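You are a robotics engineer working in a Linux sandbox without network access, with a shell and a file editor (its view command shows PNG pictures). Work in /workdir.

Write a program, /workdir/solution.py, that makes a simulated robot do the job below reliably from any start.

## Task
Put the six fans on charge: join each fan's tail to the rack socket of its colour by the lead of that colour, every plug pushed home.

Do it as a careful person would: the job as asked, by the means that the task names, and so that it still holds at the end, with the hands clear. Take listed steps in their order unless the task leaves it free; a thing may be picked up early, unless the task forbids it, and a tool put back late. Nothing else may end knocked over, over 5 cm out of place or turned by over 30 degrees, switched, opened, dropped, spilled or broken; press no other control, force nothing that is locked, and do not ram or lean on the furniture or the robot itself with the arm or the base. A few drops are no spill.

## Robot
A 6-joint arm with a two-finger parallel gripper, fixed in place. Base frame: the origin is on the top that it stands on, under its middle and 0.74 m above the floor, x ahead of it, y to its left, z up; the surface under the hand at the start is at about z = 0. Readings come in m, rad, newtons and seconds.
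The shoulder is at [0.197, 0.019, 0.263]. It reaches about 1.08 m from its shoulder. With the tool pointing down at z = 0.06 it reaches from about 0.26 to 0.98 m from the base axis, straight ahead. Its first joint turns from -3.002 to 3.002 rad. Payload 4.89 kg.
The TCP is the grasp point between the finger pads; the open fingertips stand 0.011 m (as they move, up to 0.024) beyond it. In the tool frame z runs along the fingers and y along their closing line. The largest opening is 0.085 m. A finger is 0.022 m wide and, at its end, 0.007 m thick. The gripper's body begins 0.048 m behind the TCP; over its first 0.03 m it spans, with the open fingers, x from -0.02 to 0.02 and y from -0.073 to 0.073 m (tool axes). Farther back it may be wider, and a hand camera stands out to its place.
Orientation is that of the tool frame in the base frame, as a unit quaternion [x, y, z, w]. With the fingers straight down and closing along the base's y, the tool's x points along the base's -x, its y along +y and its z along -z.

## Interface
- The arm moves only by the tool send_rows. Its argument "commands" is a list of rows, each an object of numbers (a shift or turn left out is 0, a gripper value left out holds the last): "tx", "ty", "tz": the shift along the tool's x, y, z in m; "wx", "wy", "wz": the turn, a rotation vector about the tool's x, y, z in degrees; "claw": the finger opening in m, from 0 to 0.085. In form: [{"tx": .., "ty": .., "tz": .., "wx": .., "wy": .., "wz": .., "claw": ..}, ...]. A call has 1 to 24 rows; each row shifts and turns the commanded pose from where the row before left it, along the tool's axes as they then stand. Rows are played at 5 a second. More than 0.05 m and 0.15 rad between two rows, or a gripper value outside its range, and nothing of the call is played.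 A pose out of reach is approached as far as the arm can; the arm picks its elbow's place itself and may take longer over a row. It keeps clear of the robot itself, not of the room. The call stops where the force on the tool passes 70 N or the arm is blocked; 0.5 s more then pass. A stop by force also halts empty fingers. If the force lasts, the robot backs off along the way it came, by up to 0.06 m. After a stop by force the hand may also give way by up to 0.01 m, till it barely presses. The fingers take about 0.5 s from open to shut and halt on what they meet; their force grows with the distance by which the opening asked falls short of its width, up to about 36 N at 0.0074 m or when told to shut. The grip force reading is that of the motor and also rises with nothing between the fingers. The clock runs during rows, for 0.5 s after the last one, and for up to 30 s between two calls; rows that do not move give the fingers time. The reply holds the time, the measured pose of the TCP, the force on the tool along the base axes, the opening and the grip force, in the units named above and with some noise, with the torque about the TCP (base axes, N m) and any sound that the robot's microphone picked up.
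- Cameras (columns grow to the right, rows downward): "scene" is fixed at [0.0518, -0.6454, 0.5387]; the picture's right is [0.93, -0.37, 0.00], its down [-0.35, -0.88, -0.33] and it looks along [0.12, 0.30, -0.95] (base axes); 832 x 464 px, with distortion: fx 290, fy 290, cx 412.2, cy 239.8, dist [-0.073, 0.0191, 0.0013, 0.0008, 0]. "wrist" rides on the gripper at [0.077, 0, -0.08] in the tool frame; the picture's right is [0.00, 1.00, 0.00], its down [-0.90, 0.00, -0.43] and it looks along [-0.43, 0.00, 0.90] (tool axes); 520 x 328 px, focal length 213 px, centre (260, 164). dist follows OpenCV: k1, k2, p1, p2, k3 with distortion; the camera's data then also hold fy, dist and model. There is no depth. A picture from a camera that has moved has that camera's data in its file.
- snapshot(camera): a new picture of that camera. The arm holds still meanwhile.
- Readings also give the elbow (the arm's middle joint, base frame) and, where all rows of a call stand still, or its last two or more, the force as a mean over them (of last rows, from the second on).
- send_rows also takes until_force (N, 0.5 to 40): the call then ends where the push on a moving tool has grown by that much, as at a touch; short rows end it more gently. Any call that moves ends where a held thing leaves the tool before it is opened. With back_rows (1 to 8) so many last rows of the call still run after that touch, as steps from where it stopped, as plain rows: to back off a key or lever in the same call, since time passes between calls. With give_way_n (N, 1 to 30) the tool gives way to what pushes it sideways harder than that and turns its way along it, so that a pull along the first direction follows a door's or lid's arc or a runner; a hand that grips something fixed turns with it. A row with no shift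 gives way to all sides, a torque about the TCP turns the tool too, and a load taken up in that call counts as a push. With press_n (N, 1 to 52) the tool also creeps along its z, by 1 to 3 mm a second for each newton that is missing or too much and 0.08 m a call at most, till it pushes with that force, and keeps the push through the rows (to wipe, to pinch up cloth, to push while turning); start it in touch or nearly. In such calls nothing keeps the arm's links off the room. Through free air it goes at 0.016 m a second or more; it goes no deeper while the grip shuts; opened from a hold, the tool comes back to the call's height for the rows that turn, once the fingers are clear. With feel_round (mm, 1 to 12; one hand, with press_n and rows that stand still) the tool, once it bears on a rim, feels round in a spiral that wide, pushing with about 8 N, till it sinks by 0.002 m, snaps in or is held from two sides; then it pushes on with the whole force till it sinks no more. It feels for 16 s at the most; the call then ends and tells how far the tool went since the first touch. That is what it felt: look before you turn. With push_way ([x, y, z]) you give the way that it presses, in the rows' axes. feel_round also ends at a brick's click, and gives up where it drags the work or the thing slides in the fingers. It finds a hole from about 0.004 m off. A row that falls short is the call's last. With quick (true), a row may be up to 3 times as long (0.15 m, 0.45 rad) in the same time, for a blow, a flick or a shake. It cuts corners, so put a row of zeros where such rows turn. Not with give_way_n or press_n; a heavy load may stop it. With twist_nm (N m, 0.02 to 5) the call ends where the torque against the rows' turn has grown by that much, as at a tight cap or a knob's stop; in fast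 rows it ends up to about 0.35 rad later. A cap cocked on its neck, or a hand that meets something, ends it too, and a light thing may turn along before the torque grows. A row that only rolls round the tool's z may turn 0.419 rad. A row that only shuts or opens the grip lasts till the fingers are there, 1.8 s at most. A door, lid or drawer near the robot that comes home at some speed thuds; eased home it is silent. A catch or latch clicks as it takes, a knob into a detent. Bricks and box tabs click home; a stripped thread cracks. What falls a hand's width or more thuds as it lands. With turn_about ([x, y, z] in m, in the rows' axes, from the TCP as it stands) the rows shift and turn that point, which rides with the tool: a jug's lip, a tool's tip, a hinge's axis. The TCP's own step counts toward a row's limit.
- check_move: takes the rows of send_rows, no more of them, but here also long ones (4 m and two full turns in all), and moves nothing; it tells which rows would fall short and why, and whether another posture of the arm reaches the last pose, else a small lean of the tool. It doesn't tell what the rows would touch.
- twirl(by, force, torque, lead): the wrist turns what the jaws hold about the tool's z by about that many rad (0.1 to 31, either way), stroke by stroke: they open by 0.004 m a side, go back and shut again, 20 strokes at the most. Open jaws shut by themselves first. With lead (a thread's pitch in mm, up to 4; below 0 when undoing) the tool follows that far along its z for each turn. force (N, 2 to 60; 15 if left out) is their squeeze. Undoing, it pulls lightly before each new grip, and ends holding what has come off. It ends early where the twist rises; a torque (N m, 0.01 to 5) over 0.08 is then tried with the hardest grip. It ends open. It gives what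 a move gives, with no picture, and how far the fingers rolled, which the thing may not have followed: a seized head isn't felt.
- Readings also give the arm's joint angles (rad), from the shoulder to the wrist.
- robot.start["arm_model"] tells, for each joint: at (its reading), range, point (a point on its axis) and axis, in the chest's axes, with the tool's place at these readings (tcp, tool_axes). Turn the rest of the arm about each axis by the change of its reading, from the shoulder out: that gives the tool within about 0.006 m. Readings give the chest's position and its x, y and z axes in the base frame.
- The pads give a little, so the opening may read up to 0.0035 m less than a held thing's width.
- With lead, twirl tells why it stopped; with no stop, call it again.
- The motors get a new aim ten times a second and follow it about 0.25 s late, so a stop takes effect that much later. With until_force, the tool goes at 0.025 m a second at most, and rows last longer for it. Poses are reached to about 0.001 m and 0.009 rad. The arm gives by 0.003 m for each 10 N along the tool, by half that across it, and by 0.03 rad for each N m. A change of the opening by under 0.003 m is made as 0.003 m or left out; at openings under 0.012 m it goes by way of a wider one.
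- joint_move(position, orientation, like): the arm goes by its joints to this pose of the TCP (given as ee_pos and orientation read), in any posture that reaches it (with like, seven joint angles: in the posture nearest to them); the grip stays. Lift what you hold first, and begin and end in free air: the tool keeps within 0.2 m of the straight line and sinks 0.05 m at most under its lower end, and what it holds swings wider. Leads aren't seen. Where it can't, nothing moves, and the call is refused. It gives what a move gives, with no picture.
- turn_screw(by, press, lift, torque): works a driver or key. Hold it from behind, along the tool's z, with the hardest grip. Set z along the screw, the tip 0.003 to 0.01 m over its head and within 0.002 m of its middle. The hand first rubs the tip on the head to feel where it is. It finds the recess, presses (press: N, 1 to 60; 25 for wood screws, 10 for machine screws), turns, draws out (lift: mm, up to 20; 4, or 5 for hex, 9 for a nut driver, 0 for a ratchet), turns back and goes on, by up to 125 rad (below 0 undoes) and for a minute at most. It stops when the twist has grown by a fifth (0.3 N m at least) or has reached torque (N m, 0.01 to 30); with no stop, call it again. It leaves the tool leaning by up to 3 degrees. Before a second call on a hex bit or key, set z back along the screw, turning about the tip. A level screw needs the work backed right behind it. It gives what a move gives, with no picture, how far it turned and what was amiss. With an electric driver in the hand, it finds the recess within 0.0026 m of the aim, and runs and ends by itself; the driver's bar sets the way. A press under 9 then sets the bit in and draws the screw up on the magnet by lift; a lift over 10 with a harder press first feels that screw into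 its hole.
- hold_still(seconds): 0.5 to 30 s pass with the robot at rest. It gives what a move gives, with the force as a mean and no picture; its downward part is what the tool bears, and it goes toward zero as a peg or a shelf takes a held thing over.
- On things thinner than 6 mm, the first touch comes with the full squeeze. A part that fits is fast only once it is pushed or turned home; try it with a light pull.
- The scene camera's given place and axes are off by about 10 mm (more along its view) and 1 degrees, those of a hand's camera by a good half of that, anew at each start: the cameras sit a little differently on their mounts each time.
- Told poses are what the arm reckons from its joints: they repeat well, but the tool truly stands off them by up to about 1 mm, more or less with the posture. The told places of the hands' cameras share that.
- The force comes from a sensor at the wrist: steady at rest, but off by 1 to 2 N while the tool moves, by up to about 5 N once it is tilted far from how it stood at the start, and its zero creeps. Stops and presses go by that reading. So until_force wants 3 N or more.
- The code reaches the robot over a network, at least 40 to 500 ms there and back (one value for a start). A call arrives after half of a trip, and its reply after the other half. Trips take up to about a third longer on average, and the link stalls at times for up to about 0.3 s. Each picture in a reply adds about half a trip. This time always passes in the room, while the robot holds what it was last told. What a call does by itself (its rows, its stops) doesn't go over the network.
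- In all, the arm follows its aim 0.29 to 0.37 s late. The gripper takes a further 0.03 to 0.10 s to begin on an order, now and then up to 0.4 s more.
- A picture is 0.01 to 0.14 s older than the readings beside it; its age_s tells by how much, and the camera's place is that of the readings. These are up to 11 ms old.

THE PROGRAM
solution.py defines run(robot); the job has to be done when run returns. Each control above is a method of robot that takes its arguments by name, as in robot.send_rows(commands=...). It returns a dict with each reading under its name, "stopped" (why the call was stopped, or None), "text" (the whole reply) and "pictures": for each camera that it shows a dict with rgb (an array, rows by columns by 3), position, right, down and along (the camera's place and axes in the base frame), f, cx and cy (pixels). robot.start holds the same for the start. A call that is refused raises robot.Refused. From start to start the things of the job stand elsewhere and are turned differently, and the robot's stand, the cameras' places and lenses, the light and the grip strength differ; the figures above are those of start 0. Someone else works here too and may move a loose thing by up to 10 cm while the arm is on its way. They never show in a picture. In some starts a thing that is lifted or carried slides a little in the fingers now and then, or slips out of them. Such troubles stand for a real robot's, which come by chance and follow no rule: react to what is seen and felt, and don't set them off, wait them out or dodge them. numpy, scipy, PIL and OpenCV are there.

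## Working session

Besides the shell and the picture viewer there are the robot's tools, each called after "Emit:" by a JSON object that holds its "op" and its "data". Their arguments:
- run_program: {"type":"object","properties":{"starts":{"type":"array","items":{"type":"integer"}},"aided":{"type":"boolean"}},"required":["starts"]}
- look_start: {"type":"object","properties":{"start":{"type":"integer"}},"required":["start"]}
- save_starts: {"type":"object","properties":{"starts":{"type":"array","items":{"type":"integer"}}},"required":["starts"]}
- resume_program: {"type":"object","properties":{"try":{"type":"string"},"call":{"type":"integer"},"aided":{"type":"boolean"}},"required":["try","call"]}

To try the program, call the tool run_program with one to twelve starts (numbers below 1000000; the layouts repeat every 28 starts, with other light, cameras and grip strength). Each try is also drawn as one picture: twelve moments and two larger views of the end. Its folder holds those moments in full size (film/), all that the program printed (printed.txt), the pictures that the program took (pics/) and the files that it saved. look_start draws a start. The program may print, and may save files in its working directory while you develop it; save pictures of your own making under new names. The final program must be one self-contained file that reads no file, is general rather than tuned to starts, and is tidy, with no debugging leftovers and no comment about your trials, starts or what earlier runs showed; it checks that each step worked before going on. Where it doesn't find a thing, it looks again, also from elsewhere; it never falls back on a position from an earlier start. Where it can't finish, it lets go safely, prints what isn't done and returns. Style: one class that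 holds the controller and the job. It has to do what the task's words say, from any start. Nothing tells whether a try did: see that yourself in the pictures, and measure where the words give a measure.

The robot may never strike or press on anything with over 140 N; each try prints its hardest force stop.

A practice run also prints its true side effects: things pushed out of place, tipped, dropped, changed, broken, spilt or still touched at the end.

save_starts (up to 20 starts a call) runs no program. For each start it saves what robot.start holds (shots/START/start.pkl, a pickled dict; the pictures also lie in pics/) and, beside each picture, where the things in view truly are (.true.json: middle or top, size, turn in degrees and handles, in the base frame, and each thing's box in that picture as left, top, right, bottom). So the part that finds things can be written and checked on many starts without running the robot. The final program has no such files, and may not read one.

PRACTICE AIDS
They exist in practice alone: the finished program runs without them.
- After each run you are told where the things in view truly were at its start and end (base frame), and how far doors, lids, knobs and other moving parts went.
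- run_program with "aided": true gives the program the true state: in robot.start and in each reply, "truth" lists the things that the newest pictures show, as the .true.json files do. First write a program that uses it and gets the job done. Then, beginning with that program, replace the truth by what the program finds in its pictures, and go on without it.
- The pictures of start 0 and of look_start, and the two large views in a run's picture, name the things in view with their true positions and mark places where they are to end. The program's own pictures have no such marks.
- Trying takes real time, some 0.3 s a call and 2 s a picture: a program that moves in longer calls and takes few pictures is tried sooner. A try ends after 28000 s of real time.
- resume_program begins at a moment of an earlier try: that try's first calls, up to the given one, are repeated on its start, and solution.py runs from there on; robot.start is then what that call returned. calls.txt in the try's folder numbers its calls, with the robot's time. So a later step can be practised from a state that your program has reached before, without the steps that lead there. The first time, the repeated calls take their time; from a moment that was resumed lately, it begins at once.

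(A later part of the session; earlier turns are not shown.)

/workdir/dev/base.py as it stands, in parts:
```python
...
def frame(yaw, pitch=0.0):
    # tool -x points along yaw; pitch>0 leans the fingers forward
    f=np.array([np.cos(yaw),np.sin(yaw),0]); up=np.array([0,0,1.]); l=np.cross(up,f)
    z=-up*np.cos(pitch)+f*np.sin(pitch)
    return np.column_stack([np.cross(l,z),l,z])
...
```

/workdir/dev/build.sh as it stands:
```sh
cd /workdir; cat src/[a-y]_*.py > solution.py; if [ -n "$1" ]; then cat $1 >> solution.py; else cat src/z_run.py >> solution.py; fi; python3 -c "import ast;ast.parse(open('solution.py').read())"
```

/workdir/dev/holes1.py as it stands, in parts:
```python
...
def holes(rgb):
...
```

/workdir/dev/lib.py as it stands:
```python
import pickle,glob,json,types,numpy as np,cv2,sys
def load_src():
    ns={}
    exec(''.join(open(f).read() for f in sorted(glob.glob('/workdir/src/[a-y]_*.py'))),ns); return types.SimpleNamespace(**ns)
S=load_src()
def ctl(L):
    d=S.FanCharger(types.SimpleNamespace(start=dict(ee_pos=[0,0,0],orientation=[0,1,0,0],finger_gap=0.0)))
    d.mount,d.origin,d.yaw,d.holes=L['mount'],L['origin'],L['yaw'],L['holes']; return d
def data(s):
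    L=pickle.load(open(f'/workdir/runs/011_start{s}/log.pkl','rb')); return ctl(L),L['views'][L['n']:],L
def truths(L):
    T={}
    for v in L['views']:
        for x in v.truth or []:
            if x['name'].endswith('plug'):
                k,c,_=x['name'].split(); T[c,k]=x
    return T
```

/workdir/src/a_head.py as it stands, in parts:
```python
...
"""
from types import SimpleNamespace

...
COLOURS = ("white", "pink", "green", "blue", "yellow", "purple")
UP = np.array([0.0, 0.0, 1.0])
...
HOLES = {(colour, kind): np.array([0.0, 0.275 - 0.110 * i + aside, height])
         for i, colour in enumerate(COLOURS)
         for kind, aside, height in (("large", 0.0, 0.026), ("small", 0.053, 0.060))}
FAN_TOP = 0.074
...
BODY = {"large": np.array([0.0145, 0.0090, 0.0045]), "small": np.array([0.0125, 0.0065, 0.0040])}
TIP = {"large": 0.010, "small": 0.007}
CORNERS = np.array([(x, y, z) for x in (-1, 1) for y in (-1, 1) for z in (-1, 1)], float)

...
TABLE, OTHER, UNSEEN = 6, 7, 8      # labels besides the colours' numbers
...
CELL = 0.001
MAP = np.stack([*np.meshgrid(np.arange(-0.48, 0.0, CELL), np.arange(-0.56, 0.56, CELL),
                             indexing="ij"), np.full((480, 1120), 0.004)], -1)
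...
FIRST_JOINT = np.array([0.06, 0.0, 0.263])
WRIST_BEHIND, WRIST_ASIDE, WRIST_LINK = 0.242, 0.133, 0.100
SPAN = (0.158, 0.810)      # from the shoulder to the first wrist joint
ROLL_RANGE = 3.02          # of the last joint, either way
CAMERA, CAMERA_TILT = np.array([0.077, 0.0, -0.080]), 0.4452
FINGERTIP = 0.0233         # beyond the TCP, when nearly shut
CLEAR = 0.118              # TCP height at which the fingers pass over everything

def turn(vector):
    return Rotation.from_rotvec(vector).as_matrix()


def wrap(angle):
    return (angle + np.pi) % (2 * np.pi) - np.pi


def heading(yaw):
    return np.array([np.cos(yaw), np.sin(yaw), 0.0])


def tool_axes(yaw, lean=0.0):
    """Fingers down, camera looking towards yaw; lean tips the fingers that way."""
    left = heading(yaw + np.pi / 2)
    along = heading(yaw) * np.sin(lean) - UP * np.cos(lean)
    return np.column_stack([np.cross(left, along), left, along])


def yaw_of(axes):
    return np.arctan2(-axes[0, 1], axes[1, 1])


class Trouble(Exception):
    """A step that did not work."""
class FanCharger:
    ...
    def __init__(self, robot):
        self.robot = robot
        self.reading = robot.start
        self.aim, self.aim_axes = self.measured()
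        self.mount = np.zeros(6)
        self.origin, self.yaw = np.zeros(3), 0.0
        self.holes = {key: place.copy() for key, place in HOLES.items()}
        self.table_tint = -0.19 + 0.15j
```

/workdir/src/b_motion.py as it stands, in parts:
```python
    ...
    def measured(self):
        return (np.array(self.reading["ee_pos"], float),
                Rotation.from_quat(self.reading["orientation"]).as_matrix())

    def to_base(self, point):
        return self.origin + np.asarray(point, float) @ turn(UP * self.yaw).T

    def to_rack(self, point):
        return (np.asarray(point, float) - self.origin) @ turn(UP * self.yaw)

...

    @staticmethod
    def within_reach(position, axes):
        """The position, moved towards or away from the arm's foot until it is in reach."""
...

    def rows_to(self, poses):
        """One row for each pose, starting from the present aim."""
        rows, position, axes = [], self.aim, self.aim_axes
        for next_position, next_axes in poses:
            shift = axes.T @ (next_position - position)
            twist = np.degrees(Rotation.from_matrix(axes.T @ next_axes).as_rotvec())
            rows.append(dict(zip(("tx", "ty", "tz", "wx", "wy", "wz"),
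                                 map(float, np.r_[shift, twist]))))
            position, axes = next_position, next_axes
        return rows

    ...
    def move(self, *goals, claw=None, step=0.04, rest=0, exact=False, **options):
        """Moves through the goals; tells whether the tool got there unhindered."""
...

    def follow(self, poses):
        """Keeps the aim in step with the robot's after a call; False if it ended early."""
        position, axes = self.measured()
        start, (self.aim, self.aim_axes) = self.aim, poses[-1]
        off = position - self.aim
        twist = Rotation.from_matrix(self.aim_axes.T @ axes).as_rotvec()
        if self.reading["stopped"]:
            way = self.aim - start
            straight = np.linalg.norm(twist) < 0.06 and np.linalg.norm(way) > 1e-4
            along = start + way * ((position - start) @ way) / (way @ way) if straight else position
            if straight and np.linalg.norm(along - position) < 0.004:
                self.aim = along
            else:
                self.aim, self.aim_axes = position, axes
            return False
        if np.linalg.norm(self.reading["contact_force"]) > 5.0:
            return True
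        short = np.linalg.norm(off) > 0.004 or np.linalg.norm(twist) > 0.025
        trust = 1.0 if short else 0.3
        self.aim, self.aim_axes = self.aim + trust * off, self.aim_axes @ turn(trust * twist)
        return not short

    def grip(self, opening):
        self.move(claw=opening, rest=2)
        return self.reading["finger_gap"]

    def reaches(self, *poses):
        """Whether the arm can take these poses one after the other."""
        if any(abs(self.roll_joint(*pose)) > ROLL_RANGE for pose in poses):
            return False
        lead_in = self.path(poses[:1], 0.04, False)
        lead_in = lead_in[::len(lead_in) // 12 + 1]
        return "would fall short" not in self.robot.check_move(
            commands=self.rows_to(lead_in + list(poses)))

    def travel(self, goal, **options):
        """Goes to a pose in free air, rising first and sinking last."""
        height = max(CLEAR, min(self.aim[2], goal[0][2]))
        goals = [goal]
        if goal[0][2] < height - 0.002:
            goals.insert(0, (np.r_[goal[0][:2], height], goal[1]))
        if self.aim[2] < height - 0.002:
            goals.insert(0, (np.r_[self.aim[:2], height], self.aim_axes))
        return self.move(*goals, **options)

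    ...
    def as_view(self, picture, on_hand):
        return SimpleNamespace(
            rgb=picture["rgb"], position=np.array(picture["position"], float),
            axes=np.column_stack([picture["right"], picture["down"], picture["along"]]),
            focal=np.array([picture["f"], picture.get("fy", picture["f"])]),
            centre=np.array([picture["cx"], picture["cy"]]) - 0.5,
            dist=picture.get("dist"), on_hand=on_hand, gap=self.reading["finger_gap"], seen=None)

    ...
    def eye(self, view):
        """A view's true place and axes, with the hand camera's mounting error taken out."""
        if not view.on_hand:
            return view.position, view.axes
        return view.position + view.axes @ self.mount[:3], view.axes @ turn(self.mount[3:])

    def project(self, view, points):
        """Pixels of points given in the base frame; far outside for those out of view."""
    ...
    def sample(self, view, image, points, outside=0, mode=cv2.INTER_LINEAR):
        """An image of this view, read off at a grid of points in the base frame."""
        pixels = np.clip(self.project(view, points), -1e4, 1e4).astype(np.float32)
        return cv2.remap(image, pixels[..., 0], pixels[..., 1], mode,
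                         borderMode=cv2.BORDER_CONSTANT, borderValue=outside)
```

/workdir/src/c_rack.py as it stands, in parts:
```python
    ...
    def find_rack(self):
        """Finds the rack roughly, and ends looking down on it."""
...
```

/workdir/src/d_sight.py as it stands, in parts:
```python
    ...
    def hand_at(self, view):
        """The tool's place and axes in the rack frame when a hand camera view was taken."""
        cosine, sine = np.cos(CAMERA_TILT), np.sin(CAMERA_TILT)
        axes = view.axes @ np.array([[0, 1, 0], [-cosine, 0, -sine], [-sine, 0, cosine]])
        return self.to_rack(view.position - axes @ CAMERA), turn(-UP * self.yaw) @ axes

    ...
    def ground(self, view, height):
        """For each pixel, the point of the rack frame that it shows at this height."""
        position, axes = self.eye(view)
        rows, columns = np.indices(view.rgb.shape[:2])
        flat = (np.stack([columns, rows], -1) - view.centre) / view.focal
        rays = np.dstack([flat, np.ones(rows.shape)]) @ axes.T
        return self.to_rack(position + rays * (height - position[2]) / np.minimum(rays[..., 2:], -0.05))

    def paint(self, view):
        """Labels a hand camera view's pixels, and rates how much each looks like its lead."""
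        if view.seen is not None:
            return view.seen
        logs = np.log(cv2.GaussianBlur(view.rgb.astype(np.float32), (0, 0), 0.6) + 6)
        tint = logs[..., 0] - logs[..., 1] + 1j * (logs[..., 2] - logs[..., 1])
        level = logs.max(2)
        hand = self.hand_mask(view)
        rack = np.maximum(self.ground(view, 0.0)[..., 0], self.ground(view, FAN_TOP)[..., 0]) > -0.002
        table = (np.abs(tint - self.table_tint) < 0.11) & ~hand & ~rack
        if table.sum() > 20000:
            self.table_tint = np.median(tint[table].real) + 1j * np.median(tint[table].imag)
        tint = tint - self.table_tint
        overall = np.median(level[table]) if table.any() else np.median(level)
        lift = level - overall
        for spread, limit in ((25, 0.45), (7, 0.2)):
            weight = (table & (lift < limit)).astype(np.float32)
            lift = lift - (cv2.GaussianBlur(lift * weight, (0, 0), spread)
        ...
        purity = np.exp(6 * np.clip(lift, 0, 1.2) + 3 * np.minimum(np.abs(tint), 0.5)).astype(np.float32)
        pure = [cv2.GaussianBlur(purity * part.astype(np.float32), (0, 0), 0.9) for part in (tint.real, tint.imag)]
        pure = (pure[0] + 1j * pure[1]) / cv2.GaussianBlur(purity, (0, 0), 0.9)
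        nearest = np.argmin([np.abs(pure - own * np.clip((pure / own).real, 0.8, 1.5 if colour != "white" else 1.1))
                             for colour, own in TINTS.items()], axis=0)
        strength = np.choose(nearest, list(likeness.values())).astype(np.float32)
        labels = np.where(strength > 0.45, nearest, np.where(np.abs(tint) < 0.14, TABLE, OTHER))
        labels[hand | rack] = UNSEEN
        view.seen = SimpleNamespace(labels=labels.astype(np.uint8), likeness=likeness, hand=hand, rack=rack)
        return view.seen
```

View /workdir/dev/a.png

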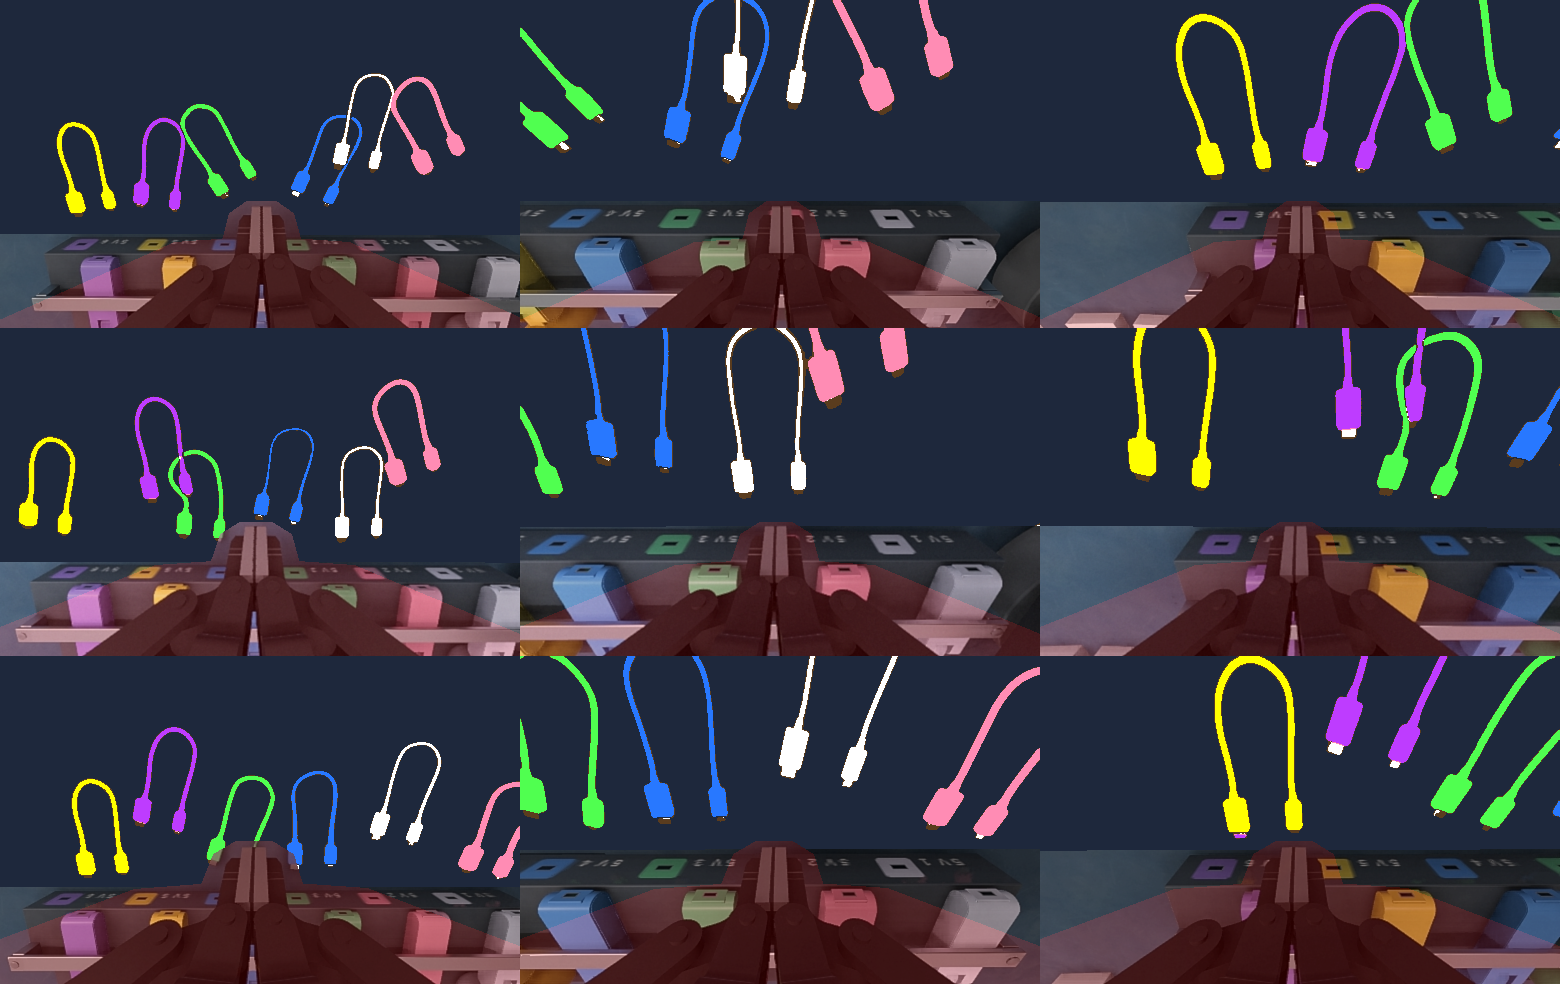

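```bash
cd /workdir && python3 - <<'E'
p='src/d_sight.py'; s=open(p).read()
s=s.replace('''        rack = np.maximum(self.ground(view, 0.0)[..., 0], self.ground(view, FAN_TOP)[..., 0]) > -0.002
''','''        ground = self.ground(view, 0.0)
        rack = np.maximum(ground[..., 0], self.ground(view, FAN_TOP)[..., 0]) > -0.002
''')
s=s.replace('''        view.seen = SimpleNamespace(labels=labels.astype(np.uint8), likeness=likeness, hand=hand, rack=rack)
        return view.seen
''','''        view.seen = SimpleNamespace(labels=labels.astype(np.uint8), likeness=likeness, ground=ground)
        return view.seen

    def outline(self, view, kind, place, axes, pixels):
        """How many pixels outside the outline of a plug's body each of these pixels lies."""
        corners = self.project(view, self.to_base(place + (CORNERS * (BODY[kind] - ROUNDING)) @ axes.T))
        edges = corners[[4, 2, 1, 7, 7, 7]] - corners[[0, 0, 0, 3, 5, 6]]
        angles = np.r_[np.arctan2(edges[:, 0], -edges[:, 1]), np.arange(6) * np.pi / 6]
        normals = np.array([np.cos(angles), np.sin(angles)])
        normals = np.hstack([normals, -normals])
        return ((pixels @ normals - (corners @ normals).max(0)).max(1)
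                - ROUNDING * self.scale(view, place))

    def scale(self, view, place):
        """Pixels to the metre at a place of the rack frame."""
        position, axes = self.eye(view)
        return view.focal[0] / ((self.to_base(place) - position) @ axes[:, 2])

    def fit_plug(self, view, colour, kind, place, axes, doubt):
        """Fits a plug's body to a view. doubt: of the first guess, along and about its axes."""
        seen, half, doubt = self.paint(view), BODY[kind], np.r_[doubt, 0.3]
        own = COLOURS.index(colour)
        usable = np.isin(seen.labels, (own, TABLE, OTHER))
        scale = self.scale(view, place)
        middle = self.project(view, self.to_base(place))
        rows, columns = np.nonzero(usable)
        window = np.hypot(columns - middle[0], rows - middle[1]) < 0.03 * scale
        rows, columns = rows[window], columns[window]
        pixels, likeness = np.column_stack([columns, rows]).astype(float), seen.likeness[colour][rows, columns]

        def moved(values):
            return place + axes @ (values * doubt)[:3], axes @ turn((values * doubt)[3:6])

        def misfit(values, band, filled):
            outside = self.outline(view, kind, *moved(values), pixels[band]) - 0.2 - values[6] * doubt[6]
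            errors = 0.5 - 0.5 * np.tanh(outside / 1.1) - filled
            return np.r_[errors / np.sqrt(0.06 + 0.12 * np.abs(errors)), values]

        values, result = np.zeros(7), None
        for margin in (0.005, 0.003):
            now, now_axes = moved(values)
            outside = self.outline(view, kind, now, now_axes, pixels) / scale
            core = (outside < 0) & (seen.labels[rows, columns] == own)
            if core.sum() < 8:
                return None
            band = outside < margin
            # The cord, and a white plug's shiny tip, are no part of the outline.
            for end, width in ((-1, 0.004), (1, 0.7 * half[1] * (colour == "white"))):
                for length in np.arange(0.002, 0.012, 0.002):
                    spot = self.project(view, self.to_base(now + now_axes[:, 0] * end * (half[0] + length)))
                    band &= (np.linalg.norm(pixels - spot, axis=1) >= width * scale) | (outside < -0.002)
            filled = np.clip(likeness[band] / np.median(likeness[core]) * 1.7 - 0.3, 0, 1)
            result = least_squares(misfit, values, args=(band, filled), diff_step=None, max_nfev=12)
            values = result.x
        now, now_axes = moved(values)
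        area = 4 * half[0] * half[1] * scale ** 2
        return SimpleNamespace(colour=colour, kind=kind, place=now, axes=now_axes,
                               yaw=np.arctan2(now_axes[1, 0], now_axes[0, 0]),
                               misfit=2 * result.cost / band.sum(), shown=core.sum() / area)

    def likely_plugs(self, view, colour):
        """Places and headings where a thick end of this colour's lead lies on the table."""
        seen, own = self.paint(view), COLOURS.index(colour)
        spots = seen.ground[seen.labels == own][:, :2]
        spots = spots[np.all((spots > MAP[0, 0, :2]) & (spots < MAP[-1, -1, :2]), axis=1)]
        if len(spots) < 15:
            return []
        low, high = (np.maximum((edge - MAP[0, 0, :2]) / CELL, 0).astype(int)
                     for edge in (spots.min(0) - 0.02, spots.max(0) + 0.02))
        grid = MAP[low[0]:high[0], low[1]:high[1]]
        worth = np.select([seen.labels == own, np.isin(seen.labels, (TABLE, OTHER))], [1.0, 0.0], 0.4)
        flat = self.sample(view, worth.astype(np.float32), self.to_base(grid), outside=0.4)
        offsets = (np.stack(np.indices((65, 65)), -1) - 32) * CELL
        yaws, scores = np.radians(np.arange(0, 360, 10)), []
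        for yaw in yaws:
            along, across = offsets @ heading(yaw)[:2], np.abs(offsets @ heading(yaw + np.pi / 2)[:2])
            pattern = 0.0
            for back, front, inner, outer, weight in PLUG_PATTERN:
                zone = (along > back) & (along < front) & (across >= inner) & (across < outer)
                pattern = pattern + weight * zone / zone.sum()
            scores.append(cv2.filter2D(flat, -1, pattern, borderType=cv2.BORDER_REPLICATE))
        best, score, found = np.argmax(scores, axis=0), np.max(scores, axis=0), []
        while len(found) < 4 and score.max() > 0.72:
            cell = np.unravel_index(score.argmax(), score.shape)
            found.append((grid[cell], yaws[best[cell]], score[cell]))
            score[np.linalg.norm(grid - grid[cell], axis=2) < 0.013] = 0
        return found

    def find_plugs(self, view, colour, kinds=("large", "small")):
        """The best match of each kind among this colour's plugs that lie on the table."""
        matches = []
        for place, yaw, score in self.likely_plugs(view, colour):
            for kind in kinds:
                for roll in (0.0, np.pi / 2):
                    height = BODY[kind][1 if roll else 2]
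                    plug = self.fit_plug(view, colour, kind, np.r_[place[:2], height],
                                         turn(UP * yaw) @ turn((roll, 0, 0)),
                                         (0.005, 0.005, 0.001, 0.2, 0.05, 0.3) if not roll else
                                         (0.005, 0.001, 0.005, 0.3, 0.3, 0.05))
                    if plug and plug.shown > 0.35:
                        plug.on_edge, plug.score = bool(roll), score
                        plug.cost = plug.misfit + 0.25 * (1.3 - score) + 0.03 * plug.on_edge
                        matches.append(plug)
        found = {}
        for plug in sorted(matches, key=lambda plug: plug.cost):
            if plug.kind not in found and all(np.linalg.norm(plug.place - other.place) > 0.012
                                              for other in found.values()):
                found[plug.kind] = plug
        return found
''')
open(p,'w').write(s)
p='src/a_head.py'; s=open(p).read()
s=s.replace('''CORNERS =''','''ROUNDING = 0.0015
# What a plug looks like from above: zones (back, front, inner, outer) and their weights.
PLUG_PATTERN = ((-0.012, 0.012, 0.0, 0.0045, 1.0), (-0.030, -0.016, 0.0, 0.0015, 0.35),
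                (-0.028, -0.018, 0.005, 0.010, -0.2), (-0.010, 0.010, 0.012, 0.015, -0.2),
                (0.017, 0.031, 0.0, 0.005, -0.15))
CORNERS =''')
open(p,'w').write(s)
E
cd dev && cat > p2.py <<'E'
from lib import *
import time
rows=[];t=time.time();n=0
for s in (5,7,12,15,20,26):
    d,V,L=data(s);T=truths(L)
    for i,v in enumerate(V):
        v.seen=None;d.paint(v)
        for c in S.COLOURS:
            F=d.find_plugs(v,c); n+=1
            for k in ('large','small'):
                if (c,k) not in T: continue
                x=T[c,k];a=np.radians(x['yaw']+90)-d.yaw;p=d.to_rack(x['centre'])-(0.001 if k=='large' else -0.0005)*S.heading(a)
                px=d.project(v,d.to_base(p+np.array([[-.03],[0],[.02]])*S.heading(a))).astype(int)
                vis=px.min()>3 and px[:,0].max()<516 and px[:,1].max()<325 and (v.seen.labels[px[:,1],px[:,0]]!=8).all()
                f=F.get(k)
                if f is None:
                    if vis: print('MISS',s,i,c,k,px[1])
                    continue
                e=(f.place-p)@S.turn(S.UP*a)*1e3; ea=np.degrees(S.wrap(f.yaw-a)); bad=np.abs(e[:2]).max()>3 or abs(ea)>10 or f.on_edge
                rows.append((i>2,vis,bad,f.cost,f.misfit,f.score,*e,ea))
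                if bad and (vis or f.cost<0.3): print('BAD',s,i,c,k,vis,px[1],e.round(1),round(ea),f.on_edge,'cost %.2f mis %.2f sc %.2f shown %.2f'%(f.cost,f.misfit,f.score,f.shown))
R=np.array(rows,float);print('t',(time.time()-t)/n)
np.set_printoptions(precision=2,suppress=True,linewidth=150)
for close in (0,1):
    g=R[(R[:,0]==close)&(R[:,1]==1)&(R[:,2]==0)];print(close,len(g));print(np.percentile(g[:,3:],(0,5,50,95,100),axis=0))
b=R[R[:,2]==1];print('bad',len(b),np.sort(b[:,3]))
E
time python3 p2.py
```

```text
BAD 7 0 purple small True [337 156] [-2.4 -0.4  2.2] 3 True cost 0.29 mis 0.26 sc 1.31 shown 0.93
BAD 7 7 purple small True [373  76] [-1.6 -1.5  2.6] 2 True cost 0.25 mis 0.23 sc 1.33 shown 1.08
BAD 7 8 purple small True [492  77] [-1.8  3.   0.1] 1 False cost 0.59 mis 0.56 sc 1.16 shown 0.74
BAD 12 0 yellow small False [269 206] [-44.5   0.6   3.3] -2 True cost 0.25 mis 0.17 sc 1.08 shown 0.50
BAD 12 1 green small False [249 204] [-45.7   0.9   3.4] -4 True cost 0.27 mis 0.18 sc 1.03 shown 0.54
BAD 12 8 green large False [520 136] [ 1.9 -0.8  0.8] -178 False cost 0.16 mis 0.07 sc 0.91 shown 0.70
BAD 15 3 white large False [-7 72] [-25.2 173.4  -1. ] -21 False cost 0.17 mis 0.09 sc 0.95 shown 0.54
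BAD 20 2 white small False [241 194] [-225.   283.2    0.5] 73 False cost 0.24 mis 0.22 sc 1.23 shown 1.49
BAD 20 4 green large False [  6 137] [ 0.6  0.2 -0.3] 177 False cost 0.14 mis 0.08 sc 1.05 shown 1.06
BAD 20 7 blue large False [517 143] [-0.1 -0.8 -0. ] -178 False cost 0.10 mis 0.05 sc 1.09 shown 0.88
BAD 26 5 pink small False [577 149] [  1.7 -59.7   3.3] 3 True cost 0.23 mis 0.11 sc 0.94 shown 0.65
BAD 26 8 white large False [853  75] [ 241.2 -549.1    4.7] -159 True cost 0.25 mis 0.18 sc 1.12 shown 0.46
t 0.5173102838021738
0 139
[[ 0.08  0.07  1.19 -2.32 -1.89 -0.93 -6.77]
 [ 0.1   0.11  1.23 -1.53 -1.17 -0.69 -2.06]
 [ 0.14  0.14  1.33  0.12  0.22  0.32  0.15]
 [ 0.2   0.2   1.35  1.34  1.42  1.02  2.02]
 [ 0.27  0.27  1.35  2.06  2.33  1.17  5.01]]
1 196
[[ 0.03  0.04  1.09 -1.61 -1.95 -0.9  -2.18]
 [ 0.05  0.06  1.25 -0.79 -1.44 -0.43 -1.19]
 [ 0.08  0.09  1.34  0.02  0.16  0.62  0.22]
 [ 0.15  0.15  1.35  0.9   1.4   1.7   1.79]
 [ 0.29  0.24  1.35  1.3   2.28  2.78  6.4 ]]
bad 27 [0.1  0.14 0.16 0.17 0.23 0.24 0.25 0.25 0.25 0.27 0.29 0.45 0.45 0.46 0.54 0.59 0.66 0.69 0.71 0.93 0.95 0.96 1.09 1.13 1.35 1.37 1.45]
real	2m48.236s
user	3m31.391s
sys	0m0.291s
```

```bash
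cd /workdir && python3 - <<'E'
p='src/b_motion.py'; s=open(p).read()
a=s.index('    @staticmethod\n    def within_reach'); b=s.index('    def rows_to')
s=s[:a]+'''    @property
    def folded(self):
        """Whether the wrist is folded back under the forearm, as it must be near the foot."""
        return self.reading["joint angles"][5] < 0

    def within_reach(self, position, axes, folded=None):
        """The position, moved towards or away from the arm's foot until it is in reach."""
        wrist = position - WRIST_BEHIND * axes[:, 2] - FIRST_JOINT
        if self.folded if folded is None else folded:
            elbow = wrist[2] + FOREARM * np.sin(FOREARM_DIP)
            far = np.hypot(np.sqrt(max(UPPER_ARM ** 2 - elbow ** 2, 0.0)) + FOREARM * np.cos(FOREARM_DIP)
                           - WRIST_LINK, WRIST_ASIDE)
            near = np.interp(position[2], (0.10, 0.15), (0.188, 0.235))
        else:
            near, far = (np.hypot(np.sqrt(max(span ** 2 - wrist[2] ** 2, 0.11 ** 2)) + WRIST_LINK,
                                  WRIST_ASIDE) for span in SPAN)
        radius = np.hypot(*wrist[:2])
        outward = np.array([wrist[0], wrist[1], 0.0]) / radius
        return position + outward * (np.clip(radius, near, far) - radius)

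    def roll_joint(self, position, axes, folded=None):
        """The last joint's angle at a pose with the fingers roughly down."""
        wrist = position - WRIST_BEHIND * axes[:, 2] - FIRST_JOINT
        aside = np.arcsin(min(1.0, WRIST_ASIDE / np.hypot(*wrist[:2])))
        return wrap(np.arctan2(wrist[1], wrist[0]) - aside - yaw_of(axes)
                    + np.pi * (self.folded if folded is None else folded))

    def can_take(self, pose, folded, margin=0.0):
        """Whether the arm, in this posture, can take the pose and roll on by the margin."""
        return (np.linalg.norm(self.within_reach(*pose, folded) - pose[0]) < 1e-4
                and abs(self.roll_joint(*pose, folded)) < ROLL_RANGE - margin)

    def stretched(self, pose, pivot):
        """The pose, tipped outwards about a point of the tool if it is a little too far."""
        position, axes = pose
        outward = np.r_[(position - FIRST_JOINT)[:2], 0.0]
        outward /= np.linalg.norm(outward)
        excess = (position - self.within_reach(position, axes, False)) @ outward
        tipped = turn(np.cross(outward, UP) * np.clip(excess / WRIST_BEHIND, 0.0, 0.16)) @ axes
        return position + (axes - tipped) @ pivot, tipped

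'''+s[b:]
a=s.index('    def follow'); b=s.index('    def travel')
s=s[:a]+'''    def follow(self, poses):
        """Keeps the aim in step with the robot's after a call; False if it ended early."""
        position, axes = self.measured()
        start, (self.aim, self.aim_axes) = self.aim, poses[-1]

        def lag():
            return position - self.aim, Rotation.from_matrix(self.aim_axes.T @ axes).as_rotvec()

        off, twist = lag()
        if self.reading["stopped"]:
            way = self.aim - start
            straight = np.linalg.norm(twist) < 0.06 and np.linalg.norm(way) > 1e-4
            along = start + way * ((position - start) @ way) / (way @ way) if straight else position
            if straight and np.linalg.norm(along - position) < 0.004:
                self.aim = along
            else:
                self.aim, self.aim_axes = position, axes
            return False
        if np.linalg.norm(self.reading["contact_force"]) > 4.0:
            return True
        if np.linalg.norm(off) > 0.002 or np.linalg.norm(twist) > 0.02:
            self.reading = self.robot.hold_still(seconds=0.7)
            position, axes = self.measured()
            off, twist = lag()
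        trust = 1.0 if np.linalg.norm(off) > 0.002 or np.linalg.norm(twist) > 0.02 else 0.3
        self.aim, self.aim_axes = self.aim + trust * off, self.aim_axes @ turn(trust * twist)
        return np.linalg.norm(off) < 0.008 and np.linalg.norm(twist) < 0.05

    def grip(self, opening):
        self.move(claw=opening, rest=2)
        return self.reading["finger_gap"]

    def fold(self, folded):
        """Folds the wrist back or out again, in free air over the table."""
        if folded == self.folded:
            return
        way = (self.to_base((-0.25, 0.0, 0.0)) - FIRST_JOINT) * (1, 1, 0)
        place = FIRST_JOINT * (1, 1, 0) + 0.34 * way / np.linalg.norm(way) + 0.25 * UP
        roll = np.copysign(np.pi / 2, self.roll_joint(self.aim, self.aim_axes))
        axes = tool_axes(self.roll_joint(place, tool_axes(0.0)) - roll)
        self.travel((place, axes))
        like = np.array(self.reading["joint angles"], float)
        like[4:] = like[4] + (-np.pi if folded else np.pi), -like[5], -like[6]
        try:
            self.reading = self.robot.joint_move(position=place.tolist(), like=like.tolist(),
                                                 orientation=Rotation.from_matrix(axes).as_quat().tolist())
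        except self.robot.Refused as refusal:
            raise Trouble(f"the wrist would not fold: {refusal}") from refusal
        self.aim, self.aim_axes = self.measured()
        if folded != self.folded:
            raise Trouble("the wrist did not fold")

'''+s[b:]
open(p,'w').write(s)

p='src/a_head.py'; s=open(p).read()
s=s.replace('''SPAN = (0.158, 0.810)      # from the shoulder to the first wrist joint
''','''UPPER_ARM, FOREARM = 0.425, 0.392
SPAN = (0.160, 0.807)      # from the shoulder to the first wrist joint
FOREARM_DIP = 0.45         # the least that the forearm must slope while the wrist is folded
''')
s=s.replace('''        self.table_tint = -0.19 + 0.15j
''','''        self.table_tint = -0.19 + 0.15j
        self.home = set()              # (colour, kind) of the plugs that are pushed home
        self.setbacks = Counter()      # failed steps, by (colour, kind)
        self.held = None               # the plug in the fingers, with its pose in the tool frame
        self.chart, self.loose, self.covered = None, {}, set()
''')
s=s.replace('from types import','from collections import Counter\nfrom types import')
open(p,'w').write(s)
E
cat > src/e_hands.py <<'E'

    # ---------------------------------------------------------- handling a plug

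    def grasp_pose(self, plug):
        """The pose with the fingertips on the table on both sides of a lying plug."""
        place = np.r_[plug.place[:2], FINGERTIP] - GRIP_BACK * heading(plug.yaw)
        return self.stretched(self.pose(place, plug.yaw), UP * FINGERTIP)

    def carrying(self, kind, place, yaw=0.0):
        """The tool's pose that brings the held plug's middle, level, to a place."""
        held, held_axes = (self.held.place, self.held.axes) if self.held else self.ideal_grip(kind)
        axes = turn(UP * (self.yaw + yaw)) @ held_axes.T
        return self.stretched((self.to_base(place) - axes @ held, axes), held)

    @staticmethod
    def ideal_grip(kind):
        return np.array([-GRIP_BACK, 0.0, FINGERTIP - BODY[kind][2]]), tool_axes(0.0).T

    def seat(self, colour, kind):
        """Where the middle of a plug's body is when the plug is home."""
        return self.holes[colour, kind] - (BODY[kind][0], 0, 0)

    def see_held(self, along):
        """The held plug's pose in the tool frame, from a new picture. along: doubt lengthwise."""
        view, held = self.look(), self.held
        position, axes = self.hand_at(view)
        plug = self.fit_plug(view, held.colour, held.kind, position + axes @ held.place, axes @ held.axes,
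                             (along, 0.0007, 0.003, 0.02, 0.12, 0.02))
        if plug is None or plug.shown < 0.4:
            raise Trouble(f"the {held.kind} {held.colour} plug is not in the fingers")
        place, own_axes = (plug.place - position) @ axes, axes.T @ plug.axes
        return SimpleNamespace(place=place, pitch=np.arcsin(-own_axes[2, 0]), misfit=plug.misfit)

    def look_closely(self, plug):
        """Finds a lying plug again from straight above."""
        for _ in range(3):
            above = self.pose(np.r_[plug.place[:2], CLEAR] + 0.06 * heading(plug.yaw), plug.yaw)
            if abs(self.roll_joint(*above)) > ROLL_RANGE - 0.1:
                above = self.pose(np.r_[plug.place[:2], CLEAR] + (0.06, 0, 0))
            self.travel(above, claw=2 * BODY[plug.kind][1] + 0.012, rest=1)
            kinds = [kind for kind in BODY if (plug.colour, kind) not in self.home]
            found = self.find_plugs(self.look(), plug.colour, kinds).get(plug.kind)
            if found is None:
                break
            if np.linalg.norm(found.place - plug.place) < 0.025:
                return found
            plug = found
        raise Trouble(f"the {plug.kind} {plug.colour} plug is not where it was seen")

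    def pick(self, plug):
        """Takes a lying plug by the sides of its body."""
        position, axes = self.grasp_pose(plug)
        if not self.can_take((position, axes), self.folded):
            raise Trouble(f"the {plug.kind} {plug.colour} plug is out of reach")
        if not self.travel((position + 0.016 * UP, axes), exact=False):
            raise Trouble("the hand did not get to the plug")
        self.move((position - 0.002 * UP, axes), step=0.003, until_force=5, exact=True)
        touch = self.measured()[0]
        if touch[2] > position[2] + 0.0055:
            raise Trouble("a finger came down on something")
        self.move((np.r_[position[:2], touch[2] + 0.0004], axes), exact=True)
        gap = self.grip(0.0)
        if gap < 0.006:
            raise Trouble(f"the {plug.kind} {plug.colour} plug was missed")
        position, axes = self.measured()
        place = (self.to_base(np.r_[plug.place[:2], BODY[plug.kind][2]]) - position) @ axes
        self.held = SimpleNamespace(colour=plug.colour, kind=plug.kind, place=place * (1, 0, 1), gap=gap,
                                    axes=tool_axes(0.0).T, square=abs(gap - 2 * BODY[plug.kind][1]) < 0.0016)
        if self.held.square:
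            self.held.first = self.see_held(0.0006)

    def carry(self, *goals, **options):
        """Moves the held plug, and checks that it is still there."""
        done = self.move(*goals, **options)
        if self.reading["finger_gap"] < 0.005:
            self.held = None
            raise Trouble("the plug slipped out of the fingers")
        if not done:
            raise Trouble("the hand was held up on its way")

    def land_lead(self, place, yaw):
        """Lifts the held lead clear and lowers it so that it lies as a U beside this place."""
        height = 0.255 if self.folded else 0.30
        start, start_yaw = self.to_rack(self.aim), yaw_of(self.aim_axes) - self.yaw
        side = 1 if self.held.kind == "large" else -1
        hang, lower, last = (np.r_[place[:2], z] + ahead * heading(yaw) + side * left * heading(yaw + np.pi / 2)
                             for ahead, left, z in ((0.055, 0.045, height), (0.055, 0.045, 0.24), (0.005, 0.0, 0.16)))
        back = min(-0.07, (start[0] + hang[0]) / 2)
        self.carry(self.pose(np.r_[start[:2], 0.08], start_yaw), step=0.02)
        self.carry(self.pose((min(start[0], -0.07), start[1], height), start_yaw),
                   self.pose((back, (start[1] + hang[1]) / 2, height), start_yaw), self.pose(hang, yaw),
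                   step=0.03, rest=5)
        self.carry(self.pose(lower, yaw), self.pose(last, yaw), self.pose(place, yaw), step=0.02)

    def set_down(self):
        """Lowers the held plug on to the table, lets go and rises."""
        self.move((np.r_[self.aim[:2], self.origin[2] + FINGERTIP + 0.02], self.aim_axes), until_force=8)
        self.move((np.r_[self.aim[:2], self.origin[2] + FINGERTIP - 0.001], self.aim_axes),
                  step=0.003, until_force=4)
        self.let_go()

    def let_go(self):
        self.grip(min(0.085, self.reading["finger_gap"] + 0.011))
        self.held = None
        self.move((np.r_[self.aim[:2], max(self.aim[2], CLEAR)], self.aim_axes), step=0.025)

    def depth(self):
        """How far the held plug's tip is beyond the rack's face."""
        position, axes = self.measured()
        held = self.held
        tip = held.place + held.axes[:, 0] * (BODY[held.kind][0] + TIP[held.kind])
        return self.to_rack(position + axes @ tip)[0] - self.holes[held.colour, held.kind][0]

    def snapped(self):
        return "snap" in str(self.reading.get("heard", ""))

    def plug_in(self):
        """Pushes the held plug into its hole, from in front of it."""
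        colour, kind = self.held.colour, self.held.kind
        seat = self.seat(colour, kind)

        def at(depth):
            return self.carrying(kind, seat + (depth - TIP[kind], 0, 0))

        self.now = self.see_held(0.001)
        self.carry(at(-0.005), step=0.015, rest=1, exact=True)
        self.move(at(0.004), step=0.002, exact=True)
        if self.depth() < 0.0018:
            self.move(at(-0.03), step=0.01, exact=True)
            raise Trouble(f"the {kind} {colour} plug did not enter")
        self.move(at(TIP[kind] + 0.012), step=0.002, until_force=30, exact=True)
        if self.snapped():
            self.home.add((colour, kind))
        self.let_go()
E
cat > src/f_job.py <<'E'

    # ------------------------------------------------------------------ the job

    def survey(self):
        """Maps the table, finds the loose plugs and tells which leads lie under others."""
        self.fold(False)
        views = []
        for y in sorted((-0.19, 0.19), key=lambda y: abs(y - self.to_rack(self.aim)[1])):
            self.travel(self.pose((-0.04, y, 0.26), 0.0, -0.5), claw=0.0, rest=1)
            views.append(self.look())
        middles = [self.hand_at(view)[0][1] for view in views]
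        charts = [self.sample(view, self.paint(view).labels, self.to_base(MAP), UNSEEN, cv2.INTER_NEAREST)
                  for view in views]
        nearer = np.abs(MAP[..., 1] - middles[0]) < np.abs(MAP[..., 1] - middles[1])
        self.chart = np.where((charts[1] == UNSEEN) | nearer & (charts[0] != UNSEEN), *charts)
        self.loose, self.covered = {}, set()
        for number, colour in enumerate(COLOURS):
            own = self.chart == number
            kinds = [kind for kind in BODY if (colour, kind) not in self.home]
            if not kinds or not own.any():
                continue
            middle = np.median(MAP[own][:, 1])
            best, other = (views[i] for i in np.argsort(np.abs(middle - np.array(middles))))
            plugs = self.find_plugs(best, colour, kinds)
            if len(plugs) < len(kinds):
                plugs = {**self.find_plugs(other, colour, kinds), **plugs}
            self.loose.update({(colour, kind): plug for kind, plug in plugs.items()})
            if self.lies_under(best, colour):
                self.covered.add(colour)

    def lies_under(self, view, colour):
        """Whether other leads cut this one's picture in pieces."""
        labels = self.paint(view).labels
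        own = cv2.morphologyEx((labels == COLOURS.index(colour)).astype(np.uint8), cv2.MORPH_CLOSE, np.ones((2, 2)))
        count, pieces, stats, _ = cv2.connectedComponentsWithStats(own)
        others = (labels < TABLE) & (own == 0)
        ends = sum(cv2.dilate((pieces == piece).astype(np.uint8), np.ones((9, 9))).astype(int)
                   for piece in range(1, count) if stats[piece, cv2.CC_STAT_AREA] >= 10)
        return bool(np.any(others & (ends >= 2)))

    def zone(self, place, yaw, along, across):
        """The chart's labels in a rectangle, given by its limits from a place and heading."""
        grid = np.stack(np.meshgrid(np.arange(*along, 0.002), np.arange(*across, 0.002)), -1)
        spots = place[:2] + grid @ turn(UP * yaw)[:2, :2].T
        rows, columns = np.moveaxis(np.round((spots - MAP[0, 0, :2]) / CELL).astype(int), -1, 0)
        inside = (rows >= 0) & (rows < MAP.shape[0]) & (columns >= 0) & (columns < MAP.shape[1])
        return np.where(inside, self.chart[rows * inside, columns * inside], UNSEEN)

    def in_lane(self, colour):
        """The other unplugged leads that lie where this one will come down."""
        labels = self.zone(self.holes[colour, "large"], 0.0, (-0.19, -0.005), (-0.018, 0.082))
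        return {other for number, other in enumerate(COLOURS)
                if other != colour and (other, "large") in self.loose and (labels == number).sum() > 12}

    def awkwardness(self, plug):
        """About 0 for a plug that is easy to take, and 1 or more for a hard one."""
        width = BODY[plug.kind][1]
        beside = np.hstack([self.zone(plug.place, plug.yaw, (-0.017, 0.007), across)
                            for across in ((width + 0.005, width + 0.015), (-width - 0.015, -width - 0.005))])
        pose = self.grasp_pose(plug)
        return (min(1.0, 8 * np.mean(beside < TABLE)) + 1.2 * (plug.colour in self.covered)
                + 0.7 * self.setbacks[plug.colour, plug.kind] + 1.0 * (plug.cost > 0.4)
                + 10.0 * (not self.can_take(pose, False) and not self.can_take(pose, True)))

    def free_place(self, plug):
        """The roomiest place and heading at which to lay a lead aside."""
        taken = (self.chart != TABLE) & (self.chart != COLOURS.index(plug.colour))
        taken = cv2.morphologyEx(taken.astype(np.uint8), cv2.MORPH_OPEN, np.ones((2, 2))) > 0
        for colour in COLOURS:
            if colour != plug.colour and (colour, "small") not in self.home:
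                aside = MAP[..., 1] - self.holes[colour, "large"][1]
                taken |= (MAP[..., 0] > -0.19) & (aside > -0.018) & (aside < 0.082)
        taken[[0, -1]] = taken[:, [0, -1]] = True
        room = cv2.distanceTransform((~taken).astype(np.uint8), cv2.DIST_L2, 3) * CELL
        room -= cv2.distanceTransform(taken.astype(np.uint8), cv2.DIST_L2, 3) * CELL
        side = 1 if plug.kind == "large" else -1
        lead = np.array([(0.02, 0), (-0.03, 0), (-0.08, 0), (-0.115, 0.025), (-0.08, 0.055),
                         (-0.03, 0.055), (0.01, 0.055), (-0.04, 0.025)]) * (1, side)
        best = (-np.inf, None, None)
        for yaw in np.radians((0, 45, -45, 90, -90)):
            for spot in MAP[100:400:10, 100:-100:10].reshape(-1, 3):
                cells = np.round((spot[:2] + lead @ turn(UP * yaw)[:2, :2].T - MAP[0, 0, :2]) / CELL).astype(int)
                clear = room[tuple(np.clip(cells, 0, np.array(room.shape) - 1).T)]
                worth = (np.minimum(clear, 0.025).mean() + min(clear.min(), 0.025) - 0.003 * abs(yaw)
                         - 0.01 * np.linalg.norm(spot - plug.place))
                if worth > best[0] and all(self.can_take(self.pose(np.r_[spot[:2], z], yaw), folded, 0.4)
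                                           for z, folded in ((FINGERTIP, False), (0.22, self.folded))):
                    best = (worth, spot, yaw)
        if best[1] is None:
            raise Trouble("there is no room to lay a lead aside")
        return best[1:]

    def posture_for(self, *poses):
        """False or True: the wrist out or folded, whichever takes all the poses; or None."""
        return next((folded for folded in (False, True)
                     if all(self.can_take(pose, folded) for pose in poses)), None)

    def lay_aside(self, plug):
        self.fold(bool(self.posture_for(self.grasp_pose(plug))))
        plug = self.look_closely(plug)
        place, yaw = self.free_place(plug)
        self.pick(plug)
        self.land_lead(np.r_[place[:2], 0.045], yaw)
        self.set_down()

    def connect(self, plug):
        """Takes a plug from the table and pushes it home."""
        colour, kind = plug.colour, plug.kind
        seat = self.seat(colour, kind)
        ahead = seat - (0.045 if kind == "large" else 0.07, 0, 0)
        folded = self.posture_for(self.grasp_pose(plug), self.carrying(kind, ahead), self.carrying(kind, seat))
        if folded is None:
            return self.lay_aside(plug)
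        self.fold(folded)
        self.pick(self.look_closely(plug))
        position, axes = self.carrying(kind, ahead)
        if not self.home & {(colour, "large"), (colour, "small")}:
            self.land_lead(self.to_rack(position), 0.0)
        else:
            self.carry((np.r_[self.aim[:2], position[2]], self.aim_axes), step=0.02)
        self.carry((position, axes), step=0.02, rest=1)
        if not self.held.square:
            self.set_down()
            raise Trouble(f"the {kind} {colour} plug was not square in the fingers")
        self.plug_in()

    def next_step(self):
        """The best thing to do next: (method, plug)."""
        steps = []
        for (colour, kind), plug in self.loose.items():
            effort = self.awkwardness(plug)
            if self.home & {(colour, "large"), (colour, "small")}:
                steps.append((effort - 1.0, self.connect, plug))
                continue
            if kind == "large":
                steps.append((effort + 3.0 * bool(self.in_lane(colour)), self.connect, plug))
            waiting = [len(self.in_lane(other)) for other in COLOURS
                       if (other, "large") in self.loose and colour in self.in_lane(other)]
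            steps.append((effort + 0.6 + 0.3 * min(waiting, default=5) + 0.2 * (kind == "small"),
                          self.lay_aside, plug))
        if not steps:
            raise Trouble("no loose plug is in sight")
        return min(steps, key=lambda step: step[0])[1:]

    def recover(self):
        """Puts down whatever is held and gets the hand clear."""
        if self.held is not None and self.reading["finger_gap"] > 0.005:
            self.set_down()
        else:
            self.let_go()

    def work(self):
        self.find_rack()
        self.measure_rack()
        for _ in range(40):
            if len(self.home) == len(HOLES):
                break
            plug = None
            try:
                self.survey()
                step, plug = self.next_step()
                step(plug)
            except Trouble as trouble:
                print(f"Setback: {trouble}.")
                if plug is not None:
                    self.setbacks[plug.colour, plug.kind] += 1
                self.recover()
        self.travel(self.pose((-0.10, 0.0, 0.25)))
E
python3 - <<'E'
p='/workdir/src/a_head.py'; s=open(p).read()
s=s.replace('''CLEAR = 0.118 ''','''GRIP_BACK = 0.005          # the fingers take a plug this far behind its body's middle
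CLEAR = 0.118 ''')
open(p,'w').write(s)
E
cat > dev/t_dev.py <<'E'


import pickle,time,traceback
def mm(v): return np.round(np.array(v)*1e3,1).tolist()
class Dev(FanCharger):
    def say(self,*a):
        self.lines.append(' '.join(['%4.0f'%self.reading['time_s'],*map(str,a)]))
        open('dev.txt','a').write(self.lines[-1]+'\n')
    def look(self,camera='wrist'):
        r=self.robot.snapshot(camera=camera)
        v=self.as_view(r['pictures'][camera],camera=='wrist'); v.truth=r.get('truth'); v.n=len(self.log); v.time=self.reading['time_s']
        self.log.append(SimpleNamespace(**{**vars(v),'held':self.held and SimpleNamespace(**vars(self.held)),'home':set(self.home)})); self.last=v; return v
    def true(self,c,k):
        for x in self.last.truth or []:
            if x['name']==f'{k} {c} plug': return 'TRUE',mm(self.to_rack(x['centre'])),round(np.degrees(wrap(np.radians(x['yaw']+90)-self.yaw))),x['tilt'],x['foot_top_z']
        return ()
    def follow(self,poses):
        r=self.reading; p=self.measured()[0]
        ok=super().follow(poses)
        if (not ok and 'push on' not in str(r['stopped']) and self.to_rack(p)[2]>0.035 and not self.held) or (not ok and not r['stopped']) or self.reading is not r:
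            self.say('  LAG' if ok else '  SHORT',mm(self.to_rack(poses[-1][0])),mm(self.to_rack(p)),mm(self.to_rack(self.aim)),str(r['stopped'])[:90],r['joint angles'] if not ok else '')
        if r.get('heard'): self.say('  heard',r['heard'])
        if self.trace: self.say('   push d',mm(self.depth()) if self.held else '',mm(self.to_rack(p)),'F',np.round(np.array(r['contact_force'])@turn(UP*self.yaw),1).tolist(),'gap',r['finger_gap'],str(r['stopped'])[:60])
        return ok
    def measure_rack(self):
        super().measure_rack(); self.say('rack',self.origin.round(4),np.degrees(self.yaw).round(2),'mount',mm(self.mount[:3]),np.degrees(self.mount[3:]).round(2))
    def fold(self,f):
        if f!=self.folded: self.say('fold',f)
        super().fold(f)
    def next_step(self):
        s,p=super().next_step(); self.say('STEP v%d'%self.last.n,s.__name__,p.kind,p.colour,'awk %.2f'%self.awkwardness(p),'covered',self.covered or '','loose',len(self.loose),'home',len(self.home)); return s,p
    def look_closely(self,plug):
        p=super().look_closely(plug); self.say(' seen v%d'%self.last.n,mm(p.place),round(np.degrees(p.yaw)),'edge' if p.on_edge else 'flat','roll %d'%np.degrees(np.arcsin(p.axes[2,1])),'cost %.2f'%p.cost,*self.true(p.colour,p.kind)); return p
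    def grip(self,o):
        z=self.to_rack(self.measured()[0])[2]; g=super().grip(o)
        if o==0: self.say(' grip z',mm(z),'gap',g,self.reading['grasp_force'])
        return g
    def see_held(self,a):
        s=super().see_held(a); self.say(' held v%d'%self.last.n,mm(s.place-self.held.place),'pitch %.1f mis %.2f'%(np.degrees(s.pitch),s.misfit),mm(self.held.place),*self.true(self.held.colour,self.held.kind)); return s
    def free_place(self,plug):
        p,y=super().free_place(plug); self.say(' aside to',mm(p),round(np.degrees(y))); return p,y
    def plug_in(self):
        self.trace=True
        try: super().plug_in()
        finally: self.trace=False
    def let_go(self):
        self.trace=False; super().let_go()
    def recover(self):
        import sys
        self.say('SETBACK',sys.exc_info()[1]); super().recover()
def run(robot):
    d=Dev(robot); d.log=[]; d.lines=[]; d.trace=False; t=time.time()
    try: d.work()
    except Exception: d.say(traceback.format_exc()); print(traceback.format_exc()[-600:])
    print('home',len(d.home),'pictures',len(d.log),'real %.0f'%(time.time()-t),'cpu %.0f'%time.process_time())
    for v in d.log: v.rgb=cv2.imencode('.png',v.rgb)[1]
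    pickle.dump(dict(views=d.log,mount=d.mount,origin=d.origin,yaw=d.yaw,holes=d.holes),open('log.pkl','wb'))
E
sed -i 's/for _ in range(40):/for _ in range(22):/' src/f_job.py; bash dev/build.sh dev/t_dev.py
```

```text
(no output)
```

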